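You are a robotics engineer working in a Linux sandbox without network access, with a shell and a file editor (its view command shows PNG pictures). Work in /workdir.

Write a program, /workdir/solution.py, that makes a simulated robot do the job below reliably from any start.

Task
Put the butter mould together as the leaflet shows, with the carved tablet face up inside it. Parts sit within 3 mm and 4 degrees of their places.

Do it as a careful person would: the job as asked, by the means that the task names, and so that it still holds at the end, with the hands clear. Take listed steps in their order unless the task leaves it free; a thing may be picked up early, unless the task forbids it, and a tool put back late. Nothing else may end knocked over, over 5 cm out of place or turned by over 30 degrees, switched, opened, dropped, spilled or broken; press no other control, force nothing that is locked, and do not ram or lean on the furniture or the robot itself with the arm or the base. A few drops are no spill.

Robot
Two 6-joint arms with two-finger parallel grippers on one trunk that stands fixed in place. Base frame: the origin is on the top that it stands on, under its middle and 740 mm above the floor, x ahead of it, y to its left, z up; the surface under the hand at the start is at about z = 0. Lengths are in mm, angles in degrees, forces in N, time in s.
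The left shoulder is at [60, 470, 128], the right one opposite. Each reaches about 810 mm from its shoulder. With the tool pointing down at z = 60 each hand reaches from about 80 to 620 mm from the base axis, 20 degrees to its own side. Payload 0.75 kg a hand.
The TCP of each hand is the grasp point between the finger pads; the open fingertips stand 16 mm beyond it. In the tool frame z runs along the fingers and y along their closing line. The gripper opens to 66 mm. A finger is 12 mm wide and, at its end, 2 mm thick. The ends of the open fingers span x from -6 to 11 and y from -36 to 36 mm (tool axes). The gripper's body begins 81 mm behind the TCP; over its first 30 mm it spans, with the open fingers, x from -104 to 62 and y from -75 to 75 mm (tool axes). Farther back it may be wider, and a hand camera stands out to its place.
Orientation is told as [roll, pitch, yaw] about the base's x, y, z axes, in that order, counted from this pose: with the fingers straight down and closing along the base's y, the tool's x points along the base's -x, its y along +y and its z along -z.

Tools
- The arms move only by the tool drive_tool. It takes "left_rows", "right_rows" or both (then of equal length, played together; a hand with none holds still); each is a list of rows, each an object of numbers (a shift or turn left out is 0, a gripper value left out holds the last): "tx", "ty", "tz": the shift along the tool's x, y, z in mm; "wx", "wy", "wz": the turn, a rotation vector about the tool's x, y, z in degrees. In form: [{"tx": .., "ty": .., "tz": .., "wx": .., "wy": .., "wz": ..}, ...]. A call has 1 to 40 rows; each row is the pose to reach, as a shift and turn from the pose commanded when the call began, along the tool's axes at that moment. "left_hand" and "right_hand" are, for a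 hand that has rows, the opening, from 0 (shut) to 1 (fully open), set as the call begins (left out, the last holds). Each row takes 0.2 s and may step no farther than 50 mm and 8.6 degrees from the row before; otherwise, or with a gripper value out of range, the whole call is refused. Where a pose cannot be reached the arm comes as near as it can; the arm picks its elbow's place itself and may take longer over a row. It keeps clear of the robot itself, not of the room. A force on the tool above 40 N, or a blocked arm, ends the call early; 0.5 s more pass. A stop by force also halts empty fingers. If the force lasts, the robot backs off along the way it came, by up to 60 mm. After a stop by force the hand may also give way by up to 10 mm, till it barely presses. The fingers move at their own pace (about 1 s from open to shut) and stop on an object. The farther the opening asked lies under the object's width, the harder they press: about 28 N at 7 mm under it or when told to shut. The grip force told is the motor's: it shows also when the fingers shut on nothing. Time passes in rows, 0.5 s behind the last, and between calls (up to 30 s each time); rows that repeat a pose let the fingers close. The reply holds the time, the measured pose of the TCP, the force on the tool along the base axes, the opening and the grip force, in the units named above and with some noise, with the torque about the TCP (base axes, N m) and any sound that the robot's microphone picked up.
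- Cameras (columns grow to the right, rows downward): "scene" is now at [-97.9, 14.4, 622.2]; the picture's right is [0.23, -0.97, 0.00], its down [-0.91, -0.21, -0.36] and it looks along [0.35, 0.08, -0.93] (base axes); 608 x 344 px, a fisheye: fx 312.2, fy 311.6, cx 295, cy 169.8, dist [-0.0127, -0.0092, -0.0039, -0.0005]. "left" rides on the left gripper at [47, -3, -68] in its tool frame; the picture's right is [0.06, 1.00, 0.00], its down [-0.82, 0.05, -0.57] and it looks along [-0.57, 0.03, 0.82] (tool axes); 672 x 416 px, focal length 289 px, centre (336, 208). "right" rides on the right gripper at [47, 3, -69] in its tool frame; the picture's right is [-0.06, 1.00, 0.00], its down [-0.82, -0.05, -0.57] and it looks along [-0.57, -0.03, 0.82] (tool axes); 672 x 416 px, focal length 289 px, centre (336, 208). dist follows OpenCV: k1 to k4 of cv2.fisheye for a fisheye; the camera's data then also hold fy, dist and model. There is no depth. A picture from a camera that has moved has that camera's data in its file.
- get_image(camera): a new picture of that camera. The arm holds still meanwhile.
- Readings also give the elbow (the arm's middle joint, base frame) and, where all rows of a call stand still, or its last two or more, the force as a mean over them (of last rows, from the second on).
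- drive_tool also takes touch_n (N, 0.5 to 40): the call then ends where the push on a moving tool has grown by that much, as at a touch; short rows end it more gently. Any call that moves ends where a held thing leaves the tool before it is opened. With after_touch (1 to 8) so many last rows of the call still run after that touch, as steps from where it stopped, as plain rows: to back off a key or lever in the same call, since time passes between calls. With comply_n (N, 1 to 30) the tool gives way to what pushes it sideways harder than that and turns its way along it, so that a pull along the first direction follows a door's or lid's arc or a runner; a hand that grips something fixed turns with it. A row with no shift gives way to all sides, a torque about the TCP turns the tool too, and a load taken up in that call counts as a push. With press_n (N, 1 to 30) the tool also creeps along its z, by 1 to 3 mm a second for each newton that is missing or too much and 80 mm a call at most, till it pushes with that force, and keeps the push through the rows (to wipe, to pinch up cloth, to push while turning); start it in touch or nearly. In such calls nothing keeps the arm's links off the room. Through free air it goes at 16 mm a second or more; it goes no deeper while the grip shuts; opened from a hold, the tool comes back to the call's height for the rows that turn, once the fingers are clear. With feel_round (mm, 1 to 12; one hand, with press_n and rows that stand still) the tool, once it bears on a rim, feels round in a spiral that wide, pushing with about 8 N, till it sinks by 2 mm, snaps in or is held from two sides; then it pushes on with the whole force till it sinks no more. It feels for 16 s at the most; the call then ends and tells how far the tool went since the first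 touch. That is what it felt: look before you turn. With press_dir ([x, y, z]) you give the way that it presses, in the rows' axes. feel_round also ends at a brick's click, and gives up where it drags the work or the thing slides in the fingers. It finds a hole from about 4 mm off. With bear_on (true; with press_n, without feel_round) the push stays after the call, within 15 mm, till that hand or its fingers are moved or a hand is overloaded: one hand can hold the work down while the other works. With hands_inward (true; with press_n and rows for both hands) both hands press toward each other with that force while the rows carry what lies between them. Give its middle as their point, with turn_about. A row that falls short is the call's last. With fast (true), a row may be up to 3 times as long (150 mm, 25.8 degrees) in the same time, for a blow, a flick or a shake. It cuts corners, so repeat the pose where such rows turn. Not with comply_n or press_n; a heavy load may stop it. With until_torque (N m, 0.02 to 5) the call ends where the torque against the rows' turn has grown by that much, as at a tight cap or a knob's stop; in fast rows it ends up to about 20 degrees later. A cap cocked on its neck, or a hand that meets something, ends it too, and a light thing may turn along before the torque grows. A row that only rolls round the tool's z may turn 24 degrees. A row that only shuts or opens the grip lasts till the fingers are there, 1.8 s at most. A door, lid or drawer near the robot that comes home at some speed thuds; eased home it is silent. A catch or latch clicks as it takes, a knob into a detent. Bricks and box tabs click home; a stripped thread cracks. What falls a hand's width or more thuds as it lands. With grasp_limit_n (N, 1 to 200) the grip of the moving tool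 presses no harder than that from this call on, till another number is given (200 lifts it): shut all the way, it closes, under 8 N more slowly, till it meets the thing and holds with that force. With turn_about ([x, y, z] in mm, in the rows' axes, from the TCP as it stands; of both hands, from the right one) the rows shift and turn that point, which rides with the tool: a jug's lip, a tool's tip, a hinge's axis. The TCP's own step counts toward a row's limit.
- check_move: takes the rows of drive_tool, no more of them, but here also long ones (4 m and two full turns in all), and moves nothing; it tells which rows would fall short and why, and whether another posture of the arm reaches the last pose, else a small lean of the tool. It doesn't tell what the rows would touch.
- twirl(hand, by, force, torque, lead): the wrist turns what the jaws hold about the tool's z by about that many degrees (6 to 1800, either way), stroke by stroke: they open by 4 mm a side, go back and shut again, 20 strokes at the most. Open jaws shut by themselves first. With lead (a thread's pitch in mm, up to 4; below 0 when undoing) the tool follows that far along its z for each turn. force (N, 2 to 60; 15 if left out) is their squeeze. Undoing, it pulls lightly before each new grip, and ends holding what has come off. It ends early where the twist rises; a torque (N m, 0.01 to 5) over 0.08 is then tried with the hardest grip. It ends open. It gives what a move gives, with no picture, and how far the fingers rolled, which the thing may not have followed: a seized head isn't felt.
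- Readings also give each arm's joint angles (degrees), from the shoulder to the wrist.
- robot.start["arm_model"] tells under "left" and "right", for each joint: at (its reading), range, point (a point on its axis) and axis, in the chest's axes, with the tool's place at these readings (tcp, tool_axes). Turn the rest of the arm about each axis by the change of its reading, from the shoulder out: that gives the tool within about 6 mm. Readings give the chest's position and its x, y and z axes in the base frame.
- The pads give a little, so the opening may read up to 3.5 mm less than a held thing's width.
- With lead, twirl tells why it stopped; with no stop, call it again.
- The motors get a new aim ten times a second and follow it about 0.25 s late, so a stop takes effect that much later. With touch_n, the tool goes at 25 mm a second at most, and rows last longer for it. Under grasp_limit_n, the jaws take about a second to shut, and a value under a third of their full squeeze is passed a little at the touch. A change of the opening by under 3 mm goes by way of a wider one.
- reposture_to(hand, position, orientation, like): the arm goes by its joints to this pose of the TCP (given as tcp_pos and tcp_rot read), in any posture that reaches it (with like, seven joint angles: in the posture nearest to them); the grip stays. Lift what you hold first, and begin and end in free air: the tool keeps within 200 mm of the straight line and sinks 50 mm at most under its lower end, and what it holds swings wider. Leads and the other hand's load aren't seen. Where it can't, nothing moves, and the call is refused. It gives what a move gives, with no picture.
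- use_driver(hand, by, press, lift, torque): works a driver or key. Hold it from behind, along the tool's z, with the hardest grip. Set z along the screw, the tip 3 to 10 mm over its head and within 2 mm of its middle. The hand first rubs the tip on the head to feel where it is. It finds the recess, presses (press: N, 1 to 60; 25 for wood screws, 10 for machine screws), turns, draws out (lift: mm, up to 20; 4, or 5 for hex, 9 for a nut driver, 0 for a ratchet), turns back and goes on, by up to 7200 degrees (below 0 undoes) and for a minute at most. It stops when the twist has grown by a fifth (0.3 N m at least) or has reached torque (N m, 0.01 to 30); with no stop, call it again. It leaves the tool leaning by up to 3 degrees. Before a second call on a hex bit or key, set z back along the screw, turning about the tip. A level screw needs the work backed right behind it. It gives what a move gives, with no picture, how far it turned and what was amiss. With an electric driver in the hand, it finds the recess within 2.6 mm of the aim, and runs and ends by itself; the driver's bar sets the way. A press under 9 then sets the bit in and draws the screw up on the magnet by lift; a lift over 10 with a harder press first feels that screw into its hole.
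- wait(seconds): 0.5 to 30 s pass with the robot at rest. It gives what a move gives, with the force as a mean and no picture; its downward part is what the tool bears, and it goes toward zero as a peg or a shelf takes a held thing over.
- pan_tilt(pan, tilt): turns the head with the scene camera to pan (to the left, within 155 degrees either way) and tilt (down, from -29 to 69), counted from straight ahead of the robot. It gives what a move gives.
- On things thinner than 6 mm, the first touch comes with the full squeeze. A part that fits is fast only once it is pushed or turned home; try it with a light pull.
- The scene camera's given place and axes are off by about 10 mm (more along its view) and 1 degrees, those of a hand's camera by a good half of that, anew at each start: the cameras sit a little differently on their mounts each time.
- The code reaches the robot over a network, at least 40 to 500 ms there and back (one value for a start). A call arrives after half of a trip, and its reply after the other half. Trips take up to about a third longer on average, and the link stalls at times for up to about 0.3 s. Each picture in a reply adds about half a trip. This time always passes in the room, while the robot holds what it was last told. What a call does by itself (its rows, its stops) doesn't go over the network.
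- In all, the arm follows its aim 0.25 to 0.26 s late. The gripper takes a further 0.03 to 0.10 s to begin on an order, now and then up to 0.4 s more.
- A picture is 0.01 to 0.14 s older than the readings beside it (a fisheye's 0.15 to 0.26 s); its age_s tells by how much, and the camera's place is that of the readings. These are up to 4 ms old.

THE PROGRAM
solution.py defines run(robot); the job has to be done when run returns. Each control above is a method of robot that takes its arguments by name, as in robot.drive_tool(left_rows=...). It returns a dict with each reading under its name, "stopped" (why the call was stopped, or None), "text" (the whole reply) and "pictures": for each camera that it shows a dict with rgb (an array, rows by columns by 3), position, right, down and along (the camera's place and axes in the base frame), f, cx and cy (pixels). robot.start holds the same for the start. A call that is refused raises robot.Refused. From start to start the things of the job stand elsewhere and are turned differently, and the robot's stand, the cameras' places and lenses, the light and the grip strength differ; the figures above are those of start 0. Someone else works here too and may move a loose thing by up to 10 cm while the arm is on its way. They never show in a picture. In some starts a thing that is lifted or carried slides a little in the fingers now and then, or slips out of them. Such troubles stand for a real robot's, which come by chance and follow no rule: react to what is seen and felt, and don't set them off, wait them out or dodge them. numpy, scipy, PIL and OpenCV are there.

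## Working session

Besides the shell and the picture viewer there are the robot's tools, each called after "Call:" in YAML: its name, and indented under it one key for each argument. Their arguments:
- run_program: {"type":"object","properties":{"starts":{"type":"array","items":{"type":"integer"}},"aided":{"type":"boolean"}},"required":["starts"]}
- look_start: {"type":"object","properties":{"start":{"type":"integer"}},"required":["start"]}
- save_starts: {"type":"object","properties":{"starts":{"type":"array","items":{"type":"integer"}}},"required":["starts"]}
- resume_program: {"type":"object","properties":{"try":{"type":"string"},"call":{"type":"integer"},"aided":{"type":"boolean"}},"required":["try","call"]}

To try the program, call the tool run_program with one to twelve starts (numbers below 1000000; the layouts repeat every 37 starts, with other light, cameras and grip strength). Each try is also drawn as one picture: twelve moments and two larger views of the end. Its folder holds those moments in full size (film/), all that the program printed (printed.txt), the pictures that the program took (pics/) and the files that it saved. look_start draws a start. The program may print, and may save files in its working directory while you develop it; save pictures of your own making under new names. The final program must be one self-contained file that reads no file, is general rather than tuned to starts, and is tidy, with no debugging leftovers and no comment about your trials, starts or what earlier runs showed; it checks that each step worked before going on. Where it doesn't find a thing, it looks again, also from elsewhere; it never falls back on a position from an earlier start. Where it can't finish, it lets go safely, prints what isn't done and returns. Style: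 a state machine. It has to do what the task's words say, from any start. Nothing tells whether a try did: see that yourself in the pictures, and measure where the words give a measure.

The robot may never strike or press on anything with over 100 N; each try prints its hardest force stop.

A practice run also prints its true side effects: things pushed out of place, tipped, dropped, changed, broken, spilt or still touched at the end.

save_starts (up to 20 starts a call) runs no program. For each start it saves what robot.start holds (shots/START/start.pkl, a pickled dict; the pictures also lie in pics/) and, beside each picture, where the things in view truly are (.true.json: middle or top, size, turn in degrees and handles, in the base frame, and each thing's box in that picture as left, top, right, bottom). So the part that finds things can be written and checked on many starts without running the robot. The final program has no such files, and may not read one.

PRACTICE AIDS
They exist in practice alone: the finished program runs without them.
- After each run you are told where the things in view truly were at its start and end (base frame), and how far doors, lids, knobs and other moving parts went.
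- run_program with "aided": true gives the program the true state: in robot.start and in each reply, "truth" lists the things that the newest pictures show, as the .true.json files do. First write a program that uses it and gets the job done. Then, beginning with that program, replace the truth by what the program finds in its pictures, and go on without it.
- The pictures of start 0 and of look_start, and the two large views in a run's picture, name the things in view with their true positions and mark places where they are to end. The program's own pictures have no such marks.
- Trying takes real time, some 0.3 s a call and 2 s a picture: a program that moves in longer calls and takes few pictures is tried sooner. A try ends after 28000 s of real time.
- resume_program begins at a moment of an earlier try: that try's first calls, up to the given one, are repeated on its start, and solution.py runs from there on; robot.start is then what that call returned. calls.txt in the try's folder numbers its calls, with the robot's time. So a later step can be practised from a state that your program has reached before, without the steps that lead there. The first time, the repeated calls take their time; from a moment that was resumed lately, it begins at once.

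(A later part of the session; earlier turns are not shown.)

```bash
cd /workdir; wc -l dev/src/*.py dev/hook.py; cat dev/src/1_geometry.py
```

```text
  225 dev/src/1_geometry.py
  371 dev/src/2_belief.py
  183 dev/src/3_survey.py
  312 dev/src/4_arm.py
  169 dev/src/5_plan.py
  347 dev/src/6_job.py
   86 dev/hook.py
 1693 total
"""Put the butter mould together as its leaflet shows.

The head camera finds the parts. The hand cameras then fit edge models of the parts, and one
Kalman filter keeps the poses of all things together with the errors of arms and cameras.
A state machine takes the parts in the leaflet's order and checks each step in a picture.
Lengths are in mm, angles in degrees, poses are 4 x 4 matrices.
"""
import itertools
from collections import namedtuple
from enum import Enum, auto

import cv2
import numpy as np

inv = np.linalg.inv
norm = np.linalg.norm


# ---------------------------------------------------------------- poses

def motion(x=0., y=0., z=0., rx=0., ry=0., rz=0.):
    """The pose with this shift and this rotation vector."""
    pose = np.eye(4)
    pose[:3, :3] = cv2.Rodrigues(np.radians([float(rx), ry, rz]))[0]
    pose[:3, 3] = x, y, z
    return pose


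def six(pose):
    """Shift and rotation vector of a pose."""
    return np.r_[pose[:3, 3], np.degrees(cv2.Rodrigues(pose[:3, :3].copy())[0].ravel())]


def apply(pose, points):
    return np.asarray(points, float) @ pose[:3, :3].T + pose[:3, 3]


def adjoint(pose):
    """Maps a small motion in the frame of a pose to the same motion in its parent's frame."""
    turn, place = pose[:3, :3], pose[:3, 3]
    out = np.zeros((6, 6))
    out[:3, :3] = out[3:, 3:] = turn
    out[:3, 3:] = np.radians(np.cross(place, turn.T).T)
    return out


def wrap(angle):
    return (angle + 180) % 360 - 180


def heading(vector):
    return np.degrees(np.arctan2(vector[1], vector[0]))


def raised(pose, height):
    return motion(z=height) @ pose


def ramp(value, low, high):
    return np.clip((value - low) / (high - low), 0, 1)


DOWN = np.diag([-1., 1., -1., 1.])
HALF_TURN = np.diag([-1., -1., 1., 1.])


# ---------------------------------------------------------------- shapes

ROUNDING = .9


def block(length, width, bottom, top, x=0., y=0.):
    return [[x - length / 2, y - width / 2, bottom], [x + length / 2, y + width / 2, top]]


class Shape:
    """Blocks with cuts, as solid boxes and as points along the outward edges.

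    Covers are boxes that hide and obstruct things but show no straight edge themselves.
    """

    def __init__(self, blocks, cuts=(), covers=(), dark=False):
        self.dark = dark
        self.blocks = np.array(blocks, float)
        self.hulls = np.array(list(blocks) + list(covers), float)
        self.bounds = np.array([self.hulls[:, 0].min(0), self.hulls[:, 1].max(0)])
        boxes = np.array(list(blocks) + list(cuts), float)
        grid = [np.unique(boxes[:, :, axis]) for axis in range(3)]
        cells = np.stack(np.meshgrid(*[(g[1:] + g[:-1]) / 2 for g in grid], indexing='ij'), -1)
        inside = ((cells[..., None, :] > boxes[:, 0]) & (cells[..., None, :] < boxes[:, 1])).all(-1)
        filled = inside[..., :len(blocks)].any(-1) & ~inside[..., len(blocks):].any(-1)
        self.boxes = np.array(self._merge(filled, grid) + list(covers), float)
        self.points, self.directions, self.outward, self.edge = self._edges(filled, grid)
        self.rank = np.arange(len(self.points)) * 0.618034 % 1

    @staticmethod
    def _merge(filled, grid):
        left, boxes = filled.copy(), []
        for first in np.argwhere(filled):
            if not left[tuple(first)]:
                continue
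            last = first + 1
            for axis, step in enumerate(np.eye(3, dtype=int)):
                while last[axis] < filled.shape[axis] and filled[tuple(map(slice, first, last + step))].all():
                    last = last + step
            left[tuple(map(slice, first, last))] = False
            boxes.append([[g[i] for g, i in zip(grid, corner)] for corner in (first, last)])
        return boxes

    @staticmethod
    def _edges(filled, grid):
        """Points a mm apart, each with its edge's direction, outward diagonal and number."""
        rows, number = [], 0
        for a, b, c in ((0, 1, 2), (1, 0, 2), (2, 0, 1)):
            cell = np.moveaxis(np.pad(filled, 1), (a, b, c), (2, 0, 1))[..., 1:-1].astype(int)
            sharp = cell[:-1, :-1] + cell[1:, :-1] + cell[:-1, 1:] + cell[1:, 1:] == 1
            for j, k, i in np.argwhere(sharp):
                number += i == 0 or not sharp[j, k, i - 1]
                low, high = grid[a][i:i + 2]
                count = max(1, round(high - low))
                row = np.zeros((count, 10))
                row[:, a] = low + (np.arange(count) + .5) * (high - low) / count
                row[:, [b, c, 3 + a, 9]] = grid[b][j], grid[c][k], 1, number
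                row[:, [6 + b, 6 + c]] = 1 - 2 * np.argwhere(cell[j:j + 2, k:k + 2, i])[0]
                rows.append(row)
        points, directions, outward, edge = np.split(np.concatenate(rows), (3, 6, 9), 1)
        return points, directions, outward, edge.ravel().astype(int)

    def seen_from(self, eye, chosen):
        """The chosen edge points, drawn in where the eye sees a rounded edge as an outline."""
        across = np.cross(self.points[chosen] - eye, self.directions[chosen])
        across /= norm(across, axis=1, keepdims=True) + 1e-9
        reach = (across * self.outward[chosen]).sum(1, keepdims=True)
        return self.points[chosen] - ROUNDING * across * (reach - np.clip(reach, -1, 1))

    def first_hit(self, origin, targets):
        """For rays from the origin: the first hit as a share of the way to each target."""
        way = targets - origin
        scale = 1 / np.where(abs(way) < 1e-9, 1e-9, way)

        def entry(boxes, rays):
            a, b = (boxes[:, 0] + .05 - origin) * rays[:, None], (boxes[:, 1] - .05 - origin) * rays[:, None]
            near, far = np.minimum(a, b).max(-1), np.maximum(a, b).min(-1)
            return np.where((near < far) & (far > 0), near, np.inf).min(1)

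        hits = entry(self.bounds[None], scale)
        close = np.isfinite(hits)
        hits[close] = entry(self.boxes, scale[close])
        return hits


BOTH = (-1, 1)
SLOT_Y, SLOT_FLOOR, BASE_TOP = 33, 19, 27
GROOVE_X, NOTCH_X, NOTCH_DEPTH, SIDE_HEIGHT = 54, 74, 12, 64
LEG_HEIGHT, FOOT_HEIGHT, PLUG_HEIGHT = 18.3, 6.3, 18
SHAPES = {
    'base': Shape([block(216, 124, 0, BASE_TOP)],
                  [block(185, 15, SLOT_FLOOR, BASE_TOP, y=s * SLOT_Y) for s in BOTH]
                  + [block(71, 31, BASE_TOP - FOOT_HEIGHT, BASE_TOP)], dark=True),
    'tablet': Shape([block(96, 50, FOOT_HEIGHT, 18)], covers=[block(70, 30, 0, FOOT_HEIGHT)]),
    'side': Shape([block(184, 14, 0, SIDE_HEIGHT)],
                  [block(15, 14, SIDE_HEIGHT - NOTCH_DEPTH, SIDE_HEIGHT, x=s * NOTCH_X) for s in BOTH]
                  + [block(11, 5, 0, SIDE_HEIGHT, x=s * GROOVE_X, y=4.5) for s in BOTH]),
    'end': Shape([block(61, 10, 0, 56)]),
    'clamp': Shape([block(105, 14, 0, 45.5)], [block(83, 14, 0, LEG_HEIGHT)], dark=True),
    'rammer': Shape([block(112, 68, PLUG_HEIGHT, 25), block(96, 50, 0, PLUG_HEIGHT)], covers=[block(28, 28, 25, 64)]),
    'side holder': Shape([block(210, 100, 0, 16)], [block(187, 17, 6, 16, y=s * 28) for s in BOTH]),
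    'end holder': Shape([block(190, 46, 0, 16)], [block(63, 13, 6, 16, x=s * 48) for s in BOTH]),
}
RACKS = {'side holder': ('side', [motion(y=s * 28, z=6) for s in BOTH]),
         'end holder': ('end', [motion(x=s * 48, z=6) for s in BOTH])}


def placed_boxes(pose, boxes):
    """Centres, axes and half sizes of boxes that ride on a pose."""
    boxes = np.asarray(boxes, float)
    return apply(pose, boxes.mean(1)), np.tile(pose[:3, :3], (len(boxes), 1, 1)), (boxes[:, 1] - boxes[:, 0]) / 2


def join_boxes(sets):
    return tuple(np.concatenate(column) for column in zip(*sets))


def gaps(poses, boxes, obstacles):
    """For each pose, a lower bound on the distance between the boxes on it and the obstacles."""
    poses, boxes = np.asarray(poses), np.asarray(boxes, float)
    centres, axes, halves = obstacles
    turn, half = poses[:, :3, :3], (boxes[:, 1] - boxes[:, 0]) / 2
    between = (boxes.mean(1) @ turn.transpose(0, 2, 1) + poses[:, None, :3, 3])[:, :, None] - centres
    spread = abs(np.einsum('pia,oib->poab', turn, axes))
    own = abs(np.einsum('pnoi,pia->pnoa', between, turn)) - half[:, None] \
        - np.einsum('poab,ob->poa', spread, halves)[:, None]
    other = abs(np.einsum('pnoi,oib->pnob', between, axes)) - halves - np.einsum('poab,na->pnob', spread, half)
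    return np.maximum(own.max(-1), other.max(-1)).min((1, 2))


# ---------------------------------------------------------------- kinematics

UPPER_ARM, FOREARM, HAND = np.array([59.55, 0, 300]), 300., 199.75
LINKS = ((np.zeros(3), 2), (np.zeros(3), 1), (UPPER_ARM, 1), (np.array([0, 0, FOREARM]), 2),
         (np.zeros(3), 1), (np.zeros(3), 2))
JOINT_RANGE = np.array([[-150, -85, 28, -95, -95, -168], [150, 88, 155, 95, 122, 168]])


def forward(joints):
    """The tool's pose from the shoulder, and its motion for a degree of each joint."""
    pose, twists = np.eye(4), np.zeros((6, 6))
    for i, (offset, axis) in enumerate(LINKS):
        pose = pose @ motion(*offset, *np.eye(3)[axis] * joints[i])
        (x, y, z), (a, b, c) = pose[:3, 3] * np.pi / 180, pose[:3, axis]
        twists[:, i] = y * c - z * b, z * a - x * c, x * b - y * a, a, b, c
    return pose @ motion(z=HAND), twists


def inverse(pose):
    """The joint angles, elbow up, for a tool pose from the shoulder; stretched if out of reach."""
    wrist = pose[:3, 3] - HAND * pose[:3, 2]
    upper = norm(UPPER_ARM)
    bend = np.arccos(np.clip((wrist @ wrist - upper ** 2 - FOREARM ** 2) / (2 * upper * FOREARM), -1, 1))
    lean = np.arctan2(norm(wrist[:2]), wrist[2]) - np.arctan2(FOREARM * np.sin(bend), upper + FOREARM * np.cos(bend))
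    crank = np.arctan2(UPPER_ARM[0], UPPER_ARM[2])
    rest = (motion(rz=heading(wrist)) @ motion(ry=np.degrees(lean + bend)))[:3, :3].T @ pose[:3, :3]
    return np.degrees([np.arctan2(wrist[1], wrist[0]), lean - crank, bend + crank,
                       np.arctan2(rest[1, 2], rest[0, 2]), np.arccos(np.clip(rest[2, 2], -1, 1)),
                       np.arctan2(rest[2, 1], -rest[2, 0])])
```

```bash
cd /workdir; cat dev/src/2_belief.py
```

```text
# ---------------------------------------------------------------- what is believed

ON_TABLE = (60, 60, .2, .1, .1, 10)


class Belief:
    """The joint covariance of all small errors; the nodes hold the estimates themselves."""

    def __init__(self):
        self.cov = np.zeros((0, 0))
        self.nodes = []

    def add(self, node, sigma):
        size = len(self.cov)
        self.cov = np.pad(self.cov, (0, len(sigma)))
        self.nodes.append(node)
        index = slice(size, size + len(sigma))
        self.cov[index, index] = np.diag(np.square(sigma))
        return index

    def nudge(self, change):
        for node in self.nodes:
            node.nudge(change[node.index])

    def snapshot(self):
        return [node.value for node in self.nodes], self.cov.copy()

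    def restore(self, snapshot):
        self.cov = snapshot[1].copy()
        for node, value in zip(self.nodes, snapshot[0]):
            node.value = value


class Offsets:
    """Unknown numbers, such as the errors of an arm's joint readings."""

    def __init__(self, belief, sigma):
        self.value = np.zeros(len(sigma))
        self.index = belief.add(self, sigma)

    def nudge(self, change):
        self.value = self.value + change


class Frame:
    """An uncertain pose that rides on its parent frame, or on the table if it has none."""

    def __init__(self, belief, parent, value, sigma):
        self.belief, self.parent, self.value = belief, parent, value
        self.index = belief.add(self, sigma)

    def pose(self):
        return self.value if self.parent is None else self.parent.pose() @ self.value

    def twists(self):
        """How the frame moves with each error of the belief."""
        out = np.zeros((6, len(self.belief.cov))) if self.parent is None else self.parent.twists()
        out[:, self.index] += adjoint(self.pose())
        return out

    def nudge(self, change):
        self.value = self.value @ motion(*change)

    def loosen(self, sigma, pivot=np.eye(4)):
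        """Add doubt, given along and about the axes of a pivot in the frame."""
        spread = adjoint(pivot) * sigma
        self.belief.cov[self.index, self.index] += spread @ spread.T

    def fade(self, keep, sigma):
        """Forget all but a share of what is known about a passing error."""
        self.belief.cov[self.index] *= keep
        self.belief.cov[:, self.index] *= keep
        self.value = motion(*six(self.value) * keep)
        self.loosen(np.multiply(sigma, np.sqrt(1 - keep ** 2)))

    def attach(self, parent, value, sigma, pivot=np.eye(4)):
        self.belief.cov[self.index] = self.belief.cov[:, self.index] = 0
        self.parent, self.value = parent, value
        self.loosen(sigma, pivot)

    def rides_on(self, other):
        return self is other or isinstance(self.parent, Frame) and self.parent.rides_on(other)


class Body(Frame):
    """A thing on the table."""

    def __init__(self, belief, kind, parent, value, sigma):
        super().__init__(belief, parent, value, sigma)
        self.kind, self.shape = kind, SHAPES[kind]
        self.grooves = 0.

    def jog(self):
        """Allow for a shift that nobody has told of: in the fingers, on the table or in a seat."""
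        if self.parent is None:
            self.loosen((8, 8, 0, 0, 0, 4))
        elif isinstance(self.parent, Body):
            self.loosen((2, 2, 4, 4, 3, 2))
            self.parent.jog()
        else:
            self.loosen((5, .3, 5, 1.5, 7, 1.5), inv(self.value) @ motion(z=6))


class Linkage:
    """An arm from shoulder to tool, at its joint readings plus their unknown errors."""

    def __init__(self, belief, shoulder):
        self.root = Frame(belief, None, shoulder, (4, 4, 4, .4, .4, .4))
        self.errors = Offsets(belief, (2, 2.5, 2.5, 3, 3, 3))
        self.joints = np.zeros(6)

    def pose(self):
        return self.root.pose() @ forward(self.joints + self.errors.value)[0]

    def twists(self):
        out = self.root.twists()
        out[:, self.errors.index] += adjoint(self.root.pose()) @ forward(self.joints + self.errors.value)[1]
        return out


class Camera(Frame):
    """A pinhole or fisheye camera with an uncertain mount and focal length."""

    def __init__(self, belief, parent, value, sigma, picture):
        super().__init__(belief, parent, value, sigma)
        self.zoom = Offsets(belief, (1.,))
        self.focal = np.array([picture['f'], picture.get('fy', picture['f'])])
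        self.centre = np.array([picture['cx'], picture['cy']])
        self.fisheye = picture['dist'] if picture.get('model') == 'fisheye' else None

    def pixels(self, points):
        """Pixels of points in the camera's own frame."""
        if self.fisheye is None:
            plane = points[..., :2] / np.maximum(points[..., 2:], 1)
        else:
            radius = norm(points[..., :2], axis=-1, keepdims=True) + 1e-9
            angle = np.arctan2(radius, points[..., 2:])
            plane = points[..., :2] / radius * angle * np.polyval(np.r_[self.fisheye[::-1], 1], angle ** 2)
        return plane * self.focal * (1 + self.zoom.value / 100) + self.centre

    def project(self, points):
        return self.pixels(apply(inv(self.pose()), points))

    def tie(self, frame, sigma):
        """Note that the frame was found in this camera's picture, and so shares its errors."""
        points = apply(frame.pose(), [(x, y, 0) for x in (-40, 40) for y in (-40, 40)] * 2)
        slopes = edge_samples(self, None, points, np.repeat(np.eye(3)[:2], 4, 0), INNER).slope
        rows = slopes[:, :6] @ (frame.twists() - self.twists())
        rows[:, self.zoom.index] += slopes[:, 6:]
        spread = self.belief.cov @ rows.T
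        self.belief.cov = self.belief.cov - spread @ inv(rows @ spread + sigma ** 2 * np.eye(8)) @ spread.T


def camera_pose(picture):
    pose = np.eye(4)
    u, _, v = np.linalg.svd(np.c_[picture['right'], picture['down'], picture['along']])
    pose[:3, :3], pose[:3, 3] = u @ v, picture['position']
    return pose


# ---------------------------------------------------------------- fitting edges in a picture

INNER, OUTLINE, FINGER = range(3)
Samples = namedtuple('Samples', 'owner pixel normal slope kind weight')
Sight = namedtuple('Sight', 'count share')


def sample(image, pixels):
    return cv2.remap(image, (pixels - .5).astype(np.float32), None, cv2.INTER_LINEAR,
                     borderMode=cv2.BORDER_REPLICATE)


class Picture:
    """Gradients and colour cues of a camera picture; the mask marks what the fingers hide."""

    def __init__(self, rgb, mask=None):
        self.rgb = cv2.GaussianBlur(rgb.astype(np.float32), (0, 0), .7)
        self.mask = np.zeros(rgb.shape[:2], bool) if mask is None else mask
        self.dx, self.dy = cv2.Sobel(self.rgb, -1, 1, 0, scale=1 / 8), cv2.Sobel(self.rgb, -1, 0, 1, scale=1 / 8)
        red, green, _ = cv2.split(self.rgb)
        self.light = self.rgb.mean(2)
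        self.warmth = (red - green) / (red + green + 10)

    def shows(self, pixels):
        height, width = self.mask.shape
        u, v = np.moveaxis(pixels, -1, 0)
        inside = (u > 2) & (u < width - 2) & (v > 2) & (v < height - 2)
        return inside & ~self.mask[np.clip(v, 0, height - 1).astype(int), np.clip(u, 0, width - 1).astype(int)]

    def edges(self, samples, reach, keep=8):
        """Offsets and strengths of the likeliest edges along each sample's normal."""
        step = .5 if reach < 10 else 1.
        side = int(2 / step)
        along = np.arange(-np.ceil(reach / step) - side, np.ceil(reach / step) + side + 1) * step
        normal = samples.normal[:, None].astype(np.float32)
        tangent = normal[..., ::-1] * np.float32([-1, 1])
        line = samples.pixel[:, None] + along[:, None] * normal
        dx, dy = (sum(sample(d, line + o * tangent) for o in (-1.3, 0, 1.3)) / 3 for d in (self.dx, self.dy))
        across = norm(dx * normal[..., :1] + dy * normal[..., 1:], axis=-1)
        astray = norm(dx * tangent[..., :1] + dy * tangent[..., 1:], axis=-1)[:, side:-side]
        light, warmth = sample(self.light, line), sample(self.warmth, line)
        before, here, after = (across[:, side + o:across.shape[1] - side + o] for o in (-1, 0, 1))
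        strength = ramp((here - .7 * astray) / np.sqrt(light[:, side:-side] + 6), .2, 1.6)
        inner, outer = np.s_[:, :-2 * side], np.s_[:, 2 * side:]
        cue = np.choose(samples.kind[:, None], [
            ramp(np.minimum(warmth[inner], warmth[outer]), -.1, .02),
            ramp(warmth[inner] - warmth[outer], -.02, .15),
            ramp(light[outer] / (light[inner] + 5), 1.2, 2) * ramp(light[outer], 45, 95)])
        strength *= (.08 + .92 * cue) * ((here > before) & (here >= after)) * self.shows(line[:, side:-side])
        offset = along[side:-side] + step / 2 * np.clip((before - after) / np.minimum(before - 2 * here + after, -1e-6), -1, 1)
        best = np.argsort(-strength, axis=1)[:, :keep]
        return np.take_along_axis(offset, best, 1), np.take_along_axis(strength, best, 1)


def first_hits(bodies, origin, targets):
    hits = np.full(len(targets), np.inf)
    for body in bodies:
        back = inv(body.pose())
        hits = np.minimum(hits, body.shape.first_hit(apply(back, origin), apply(back, targets)))
    return hits


def edge_samples(camera, owner, points, directions, kind):
    """Pixels and normals of edge points, and how far a motion of their owner shifts them."""
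    pixel = camera.project(points)
    shifts = np.stack([(camera.project(points + .01 * axis) - pixel) / .01 for axis in np.eye(3)], -1)
    tangent = np.einsum('nij,nj->ni', shifts, directions)
    normal = tangent[:, ::-1] * [1, -1] / (norm(tangent, axis=1, keepdims=True) + 1e-9)
    pull = np.einsum('ni,nij->nj', normal, shifts)
    zoom = ((pixel - camera.centre) * normal).sum(1) / 100
    slope = np.c_[pull, np.radians(np.cross(points, pull)), zoom]
    return Samples(owner, pixel, normal, slope, np.full(len(points), kind), np.ones(len(points)))


def body_samples(camera, picture, bodies, wanted, spacing):
    """The edge points of the wanted bodies that the picture should show."""
    eye, found = camera.pose(), []
    for owner, body in enumerate(wanted):
        pose, shape = body.pose(), body.shape
        local = apply(inv(eye) @ pose, shape.points)
        pixel = camera.pixels(local)
        pace = norm(camera.pixels(apply(inv(eye) @ pose, shape.points + shape.directions)) - pixel, axis=1)
        keep = (local[:, 2] > 20) & picture.shows(pixel) & (shape.rank * spacing < pace)
        keep &= pace > .25 * camera.focal[0] / norm(local, axis=1)
        points = apply(pose, shape.seen_from((inv(pose) @ eye)[:3, 3], keep))
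        found.append((np.full(len(points), owner), points, shape.directions[keep] @ pose[:3, :3].T, shape.edge[keep] + 1000 * owner))
    owner, points, directions, edge = map(np.concatenate, zip(*found))
    seen = first_hits(bodies, eye[:3, 3], points) > 1 - 2.5 / norm(points - eye[:3, 3], axis=1)
    points, edge = points[seen], edge[seen]
    samples = edge_samples(camera, owner[seen], points, directions[seen], INNER)
    aside = 2.5 * samples.slope[:, :3] / (samples.slope[:, :3] ** 2).sum(1, keepdims=True)
    ahead, behind = (np.isinf(first_hits(bodies, eye[:3, 3], points + s * aside)) for s in (1, -1))
    sign = np.where(behind & ~ahead, -1, 1)[:, None]
    return samples._replace(normal=samples.normal * sign, slope=samples.slope * sign, kind=np.where(ahead | behind, OUTLINE, INNER))


def agreement(misses, strength, width):
    return strength * np.exp(-.5 * (misses / width) ** 2)


def likely_starts(gain, start, offset, strength, doubt, blur, random):
    """Guesses at the whitened errors, spread over the directions that move the edges most."""
    few = random.permutation(len(gain))[:350]
    gain, offset = gain[few], offset[few] - (gain[few] @ start)[:, None]
    span = int(abs(offset).max()) + 8
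    table = np.log(.15 + agreement(offset[:, None] - np.arange(-span, span + 1)[:, None], strength[few, None], blur).max(-1))
    axes = np.linalg.svd(gain, full_matrices=False)[2][:7]
    seeds = np.zeros((1, len(start)))
    for spread, keep in ((1.25, 40), (.3, 20), (.15, 10)):
        guesses = np.repeat(seeds, 2400 // len(seeds), 0)
        guesses = guesses + random.normal(0, spread * doubt, (len(guesses), len(axes))) @ axes
        cells = np.clip(np.rint(guesses @ gain.T) + span, 0, 2 * span).astype(int)
        score = table[np.arange(len(few)), cells].sum(1) - ((guesses + start) ** 2).sum(1)
        order, seeds = np.argsort(-score)[:400], []
        while len(order) and len(seeds) < keep:
            seeds.append(guesses[order[0]])
            order = order[np.std((guesses[order] - seeds[-1]) @ gain[:60].T, axis=1) > blur * .6]
        seeds = np.array(seeds)
    return np.r_[start[None], start + seeds]


def best_alignment(gain, guesses, offset, strength, widths):
    """Refine the guesses side by side; gives the best one with each sample's weight and vote."""
    for width in widths:
        votes = agreement(offset - (guesses @ gain.T)[..., None], strength, width)
        weights = votes / (votes.sum(-1, keepdims=True) + .3) * .4 / width ** 2
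        information = (gain.T * weights.sum(-1)[:, None]) @ gain + np.eye(gain.shape[1])
        guesses = np.linalg.solve(information, ((weights * offset).sum(-1) @ gain)[..., None])[..., 0]
    votes = agreement(offset - (guesses @ gain.T)[..., None], strength, widths[-1]).max(-1)
    best = np.argmax(.3 * np.log(.15 + votes).sum(1) - .5 * (guesses ** 2).sum(1))
    return guesses[best], weights[best].sum(-1), votes[best]


def fit(camera, picture, frames, collect):
    """Move the estimates until the frames' edges, as collected, lie on the picture's; tells how well they do."""
    belief, random = camera.belief, np.random.default_rng(0)
    change, solution = np.zeros(len(belief.cov)), np.zeros(6 * len(frames) + 1)
    model_error = np.diag(np.square([.12, .12, .12, .08, .08, .08] * len(frames) + [.01]))
    for turn in range(7):
        samples = collect()
        if len(samples.owner) < 12:
            return {frame: Sight(0, 0.) for frame in frames}
        links, slopes = np.zeros((len(solution), len(change))), np.zeros((len(samples.owner), len(solution)))
        links[-1, camera.zoom.index], slopes[:, -1] = 1, samples.slope[:, 6]
        for i, frame in enumerate(frames):
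            own, pose = samples.owner == i, frame.pose()
            links[6 * i:6 * i + 6] = adjoint(inv(pose)) @ (frame.twists() - camera.twists())
            slopes[own, 6 * i:6 * i + 6] = samples.slope[own, :6] @ adjoint(pose)
        root = np.linalg.cholesky(links @ belief.cov @ links.T + model_error)
        gain, doubt = slopes @ root, .3 ** turn
        wide = np.percentile(norm(gain, axis=1), 80) * doubt
        offset, strength = picture.edges(samples, np.clip(3.2 * wide + 1, 3, 90))
        offset = offset + (slopes @ links @ change)[:, None]
        guesses, blur = solution[None], max(1.3, wide / 5)
        if wide > 1.5:
            guesses = likely_starts(gain, solution, offset, strength, doubt, blur, random)
        solution, weights, votes = best_alignment(gain, guesses, offset, strength, np.geomspace(blur * 1.3, .7, 8))
        carry = belief.cov @ links.T @ inv(root).T
        step = carry @ solution - change
        belief.nudge(step)
        change += step
        if wide < 1.5 and np.percentile(abs(slopes @ links @ step), 90) < .5:
            break
    learnt = np.eye(len(solution)) - inv((gain.T * weights) @ gain + np.eye(len(solution)))
    counts = np.bincount(samples.owner, minlength=len(frames))
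    found = np.bincount(samples.owner, votes > .12, minlength=len(frames))
    belief.cov = belief.cov - carry @ learnt @ carry.T
    return dict(zip(frames, map(Sight, counts, found / np.maximum(counts, 1))))


def match(camera, picture, bodies, needed=(), spacing=3.5, least=.3):
    """Learn from a picture by fitting those bodies that show in it; tells how well each was seen."""
    belief, sights = camera.belief, dict.fromkeys(bodies, Sight(0, 0.))
    before = belief.snapshot()
    counts = np.bincount(body_samples(camera, picture, bodies, bodies, spacing).owner, minlength=len(bodies))
    wanted = [body for body, count in zip(bodies, counts) if count >= 12 or body in needed]
    while wanted:
        sights.update(fit(camera, picture, wanted, lambda: body_samples(camera, picture, bodies, wanted, spacing)))
        kept = [body for body in wanted if sights[body].share >= least]
        if kept == wanted:
            break
        belief.restore(before)
        wanted = kept
    return sights


def pooled(sights, thing):
    """How well a thing was seen, together with all that it carries."""
    own = [sight for body, sight in sights.items() if body.rides_on(thing)]
    count = sum(sight.count for sight in own)
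    return Sight(count, sum(sight.count * sight.share for sight in own) / max(count, 1))


def observe(camera, picture, bodies, needed):
    """Match the bodies, and try for each needed one whether a shift of it explains the picture better."""
    belief = camera.belief
    before = belief.snapshot()
    sights, after = match(camera, picture, bodies, needed), belief.snapshot()
    for thing in needed:
        first = pooled(sights, thing)
        if first.share < .93:
            belief.restore(before)
            thing.jog()
            jogged, trial = belief.snapshot(), match(camera, picture, bodies, needed)
            second = pooled(trial, thing)
            if second.share > first.share + .06 and second.count > .6 * first.count:
                before, sights, after = jogged, trial, belief.snapshot()
    belief.restore(after)
    return sights
```

```bash
cd /workdir; cat dev/src/3_survey.py dev/src/5_plan.py
```

```text
# ---------------------------------------------------------------- finding things with the head camera

GRID = 3.
GRID_X, GRID_Y = np.arange(-140, 780, GRID), np.arange(-750, 750, GRID)
LEAFLET_SLOPE = 20


def planar(x, y, yaw):
    return motion(x, y, rz=yaw)


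class Survey:
    """A head picture laid onto level planes, where the footprints of things are searched."""

    def __init__(self, camera, picture):
        self.camera, self.planes, self.maps = camera, {}, {}
        table = ramp(picture.warmth, -.06, -.12) * ramp(picture.light, 25, 45)
        _, labels, stats, _ = cv2.connectedComponentsWithStats((table > .5).astype(np.uint8))
        large = np.isin(labels, 1 + np.flatnonzero(stats[1:, cv2.CC_STAT_AREA] > 1500))
        level = np.median(picture.rgb[large][:, 1])
        tone = picture.rgb[..., 1] / level
        blue = (picture.rgb[..., 1] - picture.rgb[..., 2]) / (picture.rgb[..., 1] + picture.rgb[..., 2] + 10)
        wood = np.maximum(ramp(picture.warmth, -.03, .07) * ramp(blue, .04, .11), ramp(picture.warmth, .08, .14))
        self.cues = {'wood': wood, 'table': table, 'dark': wood * (1 - .6 * ramp(tone, .5, .8)),
                     'light': wood * (.4 + .6 * ramp(tone, .3, .55)),
                     'paper': ramp(tone, .7, 1.) * ramp(abs(picture.warmth - .02), .12, .07) * ramp(blue, .16, .11)}
        self.free = cv2.fillConvexPoly(np.zeros_like(wood), cv2.convexHull(cv2.findNonZero(large.astype(np.uint8))), 1.)

    def plane(self, image, height):
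        if height not in self.planes:
            x, y = np.meshgrid(GRID_X, GRID_Y, indexing='ij')
            self.planes[height] = (self.camera.project(np.stack([x, y, np.full_like(x, height)], -1)) - .5).astype(np.float32)
        return cv2.remap(image.astype(np.float32), self.planes[height], None, cv2.INTER_LINEAR)

    def layer(self, cue, height):
        if (cue, height) not in self.maps:
            self.maps[cue, height] = self.plane(self.cues[cue] * self.free, height)
        return self.maps[cue, height]

    def strike_out(self, pose, boxes):
        """Leave what these boxes cover out of later searches."""
        for box in boxes:
            corners = self.camera.project(apply(pose, list(itertools.product(*np.transpose(box)))))
            cv2.fillConvexPoly(self.free, cv2.convexHull(np.rint(corners - .5).astype(np.int32)), 0.)
        self.maps.clear()

    @staticmethod
    def best_place(terms, where, yaws):
        """The place and turn with the highest score; a term is a map, points on it and a weight."""
        def scores(places):
            cos, sin = np.cos(np.radians(places[:, 2:])), np.sin(np.radians(places[:, 2:]))
            total = 0
            for image, points, weight in terms:
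                x = (places[:, :1] + cos * points[:, 0] - sin * points[:, 1] - GRID_X[0]) / GRID
                y = (places[:, 1:2] + sin * points[:, 0] + cos * points[:, 1] - GRID_Y[0]) / GRID
                total = total + weight * sample(image, np.stack([y, x], -1) + .5).mean(1)
            return total

        cells = np.argwhere(where[::2, ::2]) * 2 * GRID + [GRID_X[0], GRID_Y[0]]
        if not len(cells):
            return 0., np.zeros(3)
        cells = cells[::1 + len(cells) // 8000]
        places = [np.c_[cells, np.full(len(cells), yaw)] for yaw in yaws]
        order = np.argsort(-np.concatenate([scores(batch) for batch in places]))
        places = np.concatenate(places)[order[:40]]
        for step in (3, 1.5, .75):
            places = (places[:, None] + step * np.array(list(itertools.product((-1, 0, 1), repeat=3)))).reshape(-1, 3)
            score = scores(places)
            order = np.argsort(-score)
            places = places[order[:20]]
        return score[order[0]], places[0]

    def find(self, boxes, dark):
        """The score and pose of the likeliest wooden thing made of these boxes."""
        terms = []
        for low, high in boxes:
            x, y = (np.linspace(a + 2, b - 2, int(np.clip((b - a) / 10, 2, 9))) for a, b in zip(low[:2], high[:2]))
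            image = np.minimum(self.layer('wood', low[2]), self.layer('dark' if dark else 'light', high[2]))
            terms.append((image, np.array(list(itertools.product(x, y))), 1 / len(boxes)))
        low, high = boxes[:, 0].min(0) - [5, 5, 0], boxes[:, 1].max(0) + [5, 5, 0]
        ring = [(x, y) for x in np.linspace(low[0], high[0], 10) for y in (low[1], high[1])]
        ring += [(x, y) for y in np.linspace(low[1], high[1], 7)[1:-1] for x in (low[0], high[0])]
        terms.append((np.minimum(self.layer('wood', low[2]), self.layer('wood', high[2])), np.array(ring), -1))
        score, place = self.best_place(terms, terms[0][0] > .3, range(0, 180, 10))
        return score, planar(*place)

    def find_leaflet(self):
        """The score and pose of the leaflet's near bottom edge; its x points away from the robot."""
        paper, table = self.plane(self.cues['paper'], 0), self.plane(self.cues['table'], 0)
        along = np.linspace(-200, 200, 21)
        terms = [(paper, np.array([(x, y) for x in (5, 12, 40) for y in along]), 1),
                 (paper, np.array([(x, y) for x in (-6, -25) for y in along]), -.5),
                 (table, np.array([(x, y) for x in (-6, -25) for y in along]), .2),
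                 (table, np.array([(x, s * y) for x in (5, 20) for y in (222, 240) for s in BOTH]), .4)]
        near_table = cv2.dilate(table, np.ones((7, 7))) > .5
        score, place = self.best_place(terms, (paper > .4) & near_table & (GRID_X > 100)[:, None], range(-45, 46, 3))
        return score / 1.6, planar(*place)


LEAFLET_FACE = motion(ry=LEAFLET_SLOPE)
FIXTURES = [block(100, 100, 0, 700)] + [box for s in BOTH for box in (
    block(190, 190, 0, 25, x=60, y=s * 470), block(120, 120, 0, 170, x=60, y=s * 470))]


class Scene:
    """All things on the table, as far as they have been found."""

    def __init__(self, robot, belief):
        self.robot, self.belief = robot, belief
        robot.pan_tilt(pan=0, tilt=63)
        picture = robot.get_image(camera='scene')['pictures']['scene']
        self.camera = Camera(belief, None, camera_pose(picture), (8, 8, 12, .9, .9, .9), picture)
        self.leaflet = Frame(belief, None, np.eye(4), ON_TABLE)
        self.things = [Body(belief, kind, None, np.eye(4), ON_TABLE)
                       for kind in ('base', 'side holder', 'end holder', 'rammer', 'tablet', 'clamp', 'clamp')]
        self.lost = set(self.things) | {self.leaflet}
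        for holder in self.things[1:3]:
            kind, seats = RACKS[holder.kind]
            self.things += [Body(belief, kind, holder, seat, (1, 1, .2, 1, .1, .5)) for seat in seats]
        self.base = self.things[0]

    def all(self, kind):
        return [thing for thing in self.things if thing.kind == kind]

    def known(self):
        return [thing for thing in self.things if not any(thing.rides_on(lost) for lost in self.lost)]

    def obstacles(self, without=None, beside=()):
        """The boxes of all but one thing, and but the frames named beside it with all they carry."""
        sets = [placed_boxes(thing.pose(), thing.shape.hulls) for thing in self.known()
                if thing is not without and not any(thing.rides_on(other) for other in beside)]
        if self.leaflet not in self.lost:
            sets.append(placed_boxes(self.leaflet.pose() @ LEAFLET_FACE, [[[0, -215, 0], [170, 215, 283]]]))
        return join_boxes(sets + [placed_boxes(np.eye(4), FIXTURES)])

    def outline(self, thing):
        """The boxes that a thing and what stands in it show from afar."""
        boxes = [block(105, 14, LEG_HEIGHT, 46) if thing.kind == 'clamp' else thing.shape.blocks[0]]
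        for other in self.things:
            if other.parent is thing and other.kind in ('side', 'end'):
                boxes.append(np.sort(apply(other.value, other.shape.bounds), 0).round())
        return np.array(boxes)

    def survey(self):
        """Check all things in a head picture, and search it for those that are lost."""
        picture = Picture(self.robot.get_image(camera='scene')['pictures']['scene']['rgb'])
        search = Survey(self.camera, picture)
        if self.leaflet in self.lost or self.leaflet_moved(search):
            score, pose = search.find_leaflet()
            if score > .55:
                self.put(self.leaflet, pose, 5)
        if self.leaflet not in self.lost:
            search.strike_out(self.leaflet.pose() @ LEAFLET_FACE, [[[0, -215, 0], [10, 215, 283]]])
        self.confirm(picture)
        for thing in self.known():
            search.strike_out(thing.pose(), thing.shape.hulls)
        for thing in [thing for thing in self.things if thing in self.lost]:
            boxes = self.outline(thing)
            score, pose = search.find(boxes, thing.shape.dark)
            if score > (.25 if thing.kind == 'clamp' else .5):
                search.strike_out(pose, boxes)
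                self.put(thing, pose, 2)
        self.confirm(picture)

    def leaflet_moved(self, search):
        return norm(search.find_leaflet()[1][:2, 3] - self.leaflet.pose()[:2, 3]) > 20

    def lose(self, thing):
        thing.attach(None, thing.pose(), ON_TABLE)
        self.lost.add(thing)

    def put(self, thing, pose, sigma):
        thing.attach(None, pose, ON_TABLE)
        self.camera.tie(thing, sigma)
        self.lost.discard(thing)

    def confirm(self, picture):
        """Count as lost what stands on the table but doesn't show where it is believed to be."""
        if self.known():
            sights = match(self.camera, picture, self.known(), spacing=2, least=.45)
            self.lost |= {thing for thing in sights if thing.parent is None and pooled(sights, thing).share < .55}


# ---------------------------------------------------------------- choosing grasps and places

# How a part is held: its width and the opening round it, the height of its top, how deep the
# fingertips go, the turns and shifts that are allowed, and a point that the camera should see.
Grip = namedtuple('Grip', 'width opening top depth turns shifts landmark')
GRIPS = {
    'base': Grip(51, 62, BASE_TOP, 6, (0, 180), (0,), (0, 27)),
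    'tablet': Grip(50, 66, 18, 9.5, (0, 180), (0, 12), (48, 18)),
    'side': Grip(14, 40, 64, 24, (0, 180), (0, 12, 22), (60, 64)),
    'end': Grip(10, 36, 56, 22, (0, 180), (0,), (30, 0)),
    'clamp': Grip(14, 36, 46, 12.5, (0, 180), (0, 10, 18), (52, 0)),
    'rammer': Grip(27, 52, 64, 27, (90, 270, 0, 180), (0,), (34, 25)),
}
PITCHES = (0, 8, -8, 16, -16, 25, -25)

# Where the parts sit in the base, and the heights above that at which they can catch on a rim.
RIM = SLOT_FLOOR + SIDE_HEIGHT
SEATS = {
    'tablet': [motion(z=BASE_TOP - FOOT_HEIGHT)],
    'side': [motion(y=-SLOT_Y, z=SLOT_FLOOR), motion(y=SLOT_Y, z=SLOT_FLOOR) @ HALF_TURN],
    'end': [motion(x=s * GROOVE_X, z=BASE_TOP, rz=90) for s in BOTH],
    'clamp': [motion(x=s * NOTCH_X, z=RIM - NOTCH_DEPTH - LEG_HEIGHT, rz=90) for s in BOTH],
    'rammer': [motion(z=RIM - PLUG_HEIGHT)],
}
# How a part enters its seat. It leans on one corner of its underside, which comes down well inside
# the opening and then slides to one wall and to the other under a light push. Given are the heights
# over the seat at which the part first meets anything and at which it meets the rim, that corner,
# the lean about the part's length and width, the corner's way down and its way along the rim
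# (counted toward the walls), and how far outward from the mould's middle the part is to end.
Entry = namedtuple('Entry', 'top rim corner lean approach sweep outward')
ENTRIES = {
    'tablet': Entry(FOOT_HEIGHT, FOOT_HEIGHT, (35, 15, 0), (6, 2.5),
                    [(-4, -3.5, 11), (-4, -3.5, 6)], [(-4, 4), (4, 3)], 0),
    'side': Entry(20, BASE_TOP - SLOT_FLOOR, (92, 7, 0), (6, 1.5),
                  [(-4, -3, 24), (-4, -3, 8)], [(-4, 4), (4, 1)], 1.5),
    'end': Entry(RIM - BASE_TOP, RIM - BASE_TOP, (30.5, 5, 0), (9, 4),
                 [(-1.7, -2.5, 61), (-1.7, -2.5, 56)], [(-1.7, 3.5), (5, 1.5)], 1.5),
    'clamp': Entry(NOTCH_DEPTH + LEG_HEIGHT, NOTCH_DEPTH, (33, 7, LEG_HEIGHT), (6, 4),
                   [(4, -3, 36), (4, -3, 27.5), (-1, -3, 27), (0, -3, 22), (0, -3, 12)], [(0, 4.5)], 0),
    'rammer': Entry(PLUG_HEIGHT, PLUG_HEIGHT, (48, 25, 0), (4, 2.5),
                    [(-3, -3, 23), (-3, -3, 18)], [(-3, 4), (4, 3)], 0),
}
ORDER = ('tablet', 'side', 'side', 'end', 'end', 'clamp', 'clamp', 'rammer')
ABOVE = 18.

Plan = namedtuple('Plan', 'cost arm part grasp parent seat')


def grasps(kind, camera_x=47.):
    """Tool poses in the part's frame, each with a cost for being awkward or hiding the part."""
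    grip, found = GRIPS[kind], []
    for turn, shift, pitch in itertools.product(grip.turns, grip.shifts, PITCHES[:3] if kind in ('base', 'tablet') else PITCHES):
        pad = motion(-shift, 0, grip.top - grip.depth / 2, ry=pitch) @ DOWN @ motion(*[0, 0, grip.depth / 2] - TIP)
        reach, height = grip.landmark
        if kind == 'rammer' and turn % 180 == 0:
            reach = 56
        hidden = apply(inv(pad), [-reach, 0, height])[0] - (camera_x - 9)
        found.append((motion(rz=turn) @ pad, (pitch / 18) ** 2 + (shift / 22) ** 2 + min(2, max(0, hidden / 7)) ** 2))
    return found


def strain(stretch):
    """The cost of working with the arm stretched this far."""
    return (np.maximum(stretch - 520, 0) / 35) ** 2 + np.maximum(stretch - LONGEST_REACH + 4, 0) * 3


def either_way(kind, seat):
    return [seat] if kind == 'side' else [seat, seat @ HALF_TURN]


def inward(seat):
    """Which way along a seat's y the middle of the mould lies; 0 for a seat in the middle."""
    return -np.sign(np.round(seat[:2, 3] @ seat[:2, 1]))


def leading_corners(seat):
    """The corners on which a part may lean. Walls are swept inward, so that the sides don't tip."""
    return [(x, y) for x in BOTH for y in BOTH if y * inward(seat) >= 0]


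def leaning(kind, corner, x, y, height, share=1.):
    """A part's pose from its seat, with its leading corner shifted like this and a share of the lean."""
    entry, (sx, sy) = ENTRIES[kind], corner
    pivot = np.multiply(entry.corner, [sx, sy, 1])
    roll, pitch = np.multiply(entry.lean, share)
    return motion(*pivot + [sx * x, sy * y, height], rx=-sy * roll, ry=sx * pitch) @ motion(*-pivot)


def hovers(kind, parent, seat):
    """The poses from which a part can be lowered into a seat."""
    if parent is None:
        return np.array([raised(seat, ABOVE)])
    x, y, height = ENTRIES[kind].approach[0]
    return np.array([seat @ leaning(kind, corner, x, y, height + 6) for corner in leading_corners(seat)])


def best_plan(scene, arms, parts, parent, seats):
    """The easiest way for one arm to bring one of the parts to one of the seats, or None."""
    options = []
    origin = np.eye(4) if parent is None else parent.pose()
    for arm, part in itertools.product(arms, parts):
        holds = [(inv(part.value), 0)] if part is arm.held else grasps(part.kind, arm.camera.value[0, 3])
        for seat in seats:
            above = origin @ hovers(part.kind, parent, seat)
            for grasp, cost in holds:
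                pick = raised(part.pose() @ grasp, GRIPS[part.kind].depth + 12)
                stretch = np.array([0 if part is arm.held else arm.stretch(pick), arm.stretch(above @ grasp).min()])
                if stretch.max() < LONGEST_REACH:
                    options.append(Plan(cost + strain(stretch) @ [.5, 1], arm, part, grasp, parent, seat))
    best = None
    for plan in sorted(options, key=lambda option: option.cost):
        if best is not None and plan.cost > best.cost:
            break
        cost, spins = plan.cost, []
        obstacles, boxes = scene.obstacles(without=plan.part), hand_boxes(GRIPS[plan.part.kind].opening)
        near = scene.obstacles(without=plan.part, beside=(parent, plan.part.parent))
        for pose in (plan.part.pose() @ plan.grasp, origin @ plan.seat @ plan.grasp):
            poses = [pose, raised(pose, 25)]
            gap = min(gaps(poses, boxes, near).min(), gaps(poses, HAND_BOXES, obstacles).min())
            spins.append(plan.arm.joints_for(pose)[5])
            cost += (max(0, 25 - gap) / 10) ** 2 + (max(0, abs(spins[-1]) - 145) / 8) ** 2
            if gap < 2 or not plan.arm.reaches(pose):
                cost = np.inf
        cost += abs(spins[1] - spins[0]) / 250
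        if cost < (np.inf if best is None else best.cost):
            best = plan._replace(cost=cost)
    return best


def free_places(scene, part, xs, ys, yaws):
    """Poses for a part on the table, and how far each keeps from other things."""
    poses = np.array([planar(*place) for place in itertools.product(xs, ys, yaws)])
    obstacles = scene.obstacles(without=part)
    return poses, np.concatenate([gaps(batch, part.shape.hulls, obstacles) for batch in np.array_split(poses, 8)])


def base_sites(scene, arms):
    """Poses for the base from best to worst: in reach for all parts, with room round it."""
    base = scene.base
    here = base.pose()
    sites, room = free_places(scene, base, range(130, 381, 12), range(-156, 157, 12), range(-90, 90, 15))
    sites = np.r_[[here], sites[room > 15]]
    room = np.r_[gaps([here], base.shape.hulls, scene.obstacles(without=base)), room[room > 15]]
    headroom = gaps(sites, [block(290, 230, 130, 260)], scene.obstacles(without=base))
    turn = np.degrees(np.arccos(np.clip(abs(sites[:, :2, 0] @ here[:2, 0]), 0, 1)))
    cost = 3 + norm(sites[:, :2, 3] - here[:2, 3], axis=1) / 100 + turn / 60
    cost[0] = 0
    cost += (np.maximum(40 - room, 0) / 12) ** 2 + (np.maximum(25 - headroom, 0) / 20) ** 2
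    for kind, seats in SEATS.items():
        for part, seat in zip(scene.all(kind), seats):
            least = np.full(len(sites), 25.)
            for arm, (grasp, own) in itertools.product(arms, grasps(kind)):
                own += .5 * strain(arm.stretch(raised(part.pose() @ grasp, GRIPS[kind].depth + 12)))
                if own < 25:
                    for turned in either_way(kind, seat):
                        place = hovers(kind, base, turned).mean(0) @ grasp
                        least = np.minimum(least, own + strain(arm.stretch(sites @ place)))
            cost += least
    return sites[np.argsort(cost)]


def shared_places(scene, arms, part):
    """Free poses on the table where both arms reach a part, the easiest first."""
    poses, room = free_places(scene, part, range(-60, 361, 20), range(-120, 121, 20), range(0, 360, 45))
    above = raised(poses @ DOWN, GRIPS[part.kind].top + ABOVE)
    cost = sum(strain(arm.stretch(above)) for arm in arms) + (np.maximum(70 - room, 0) / 15) ** 2
    return poses[[i for i in np.argsort(cost) if room[i] > 20]]
```

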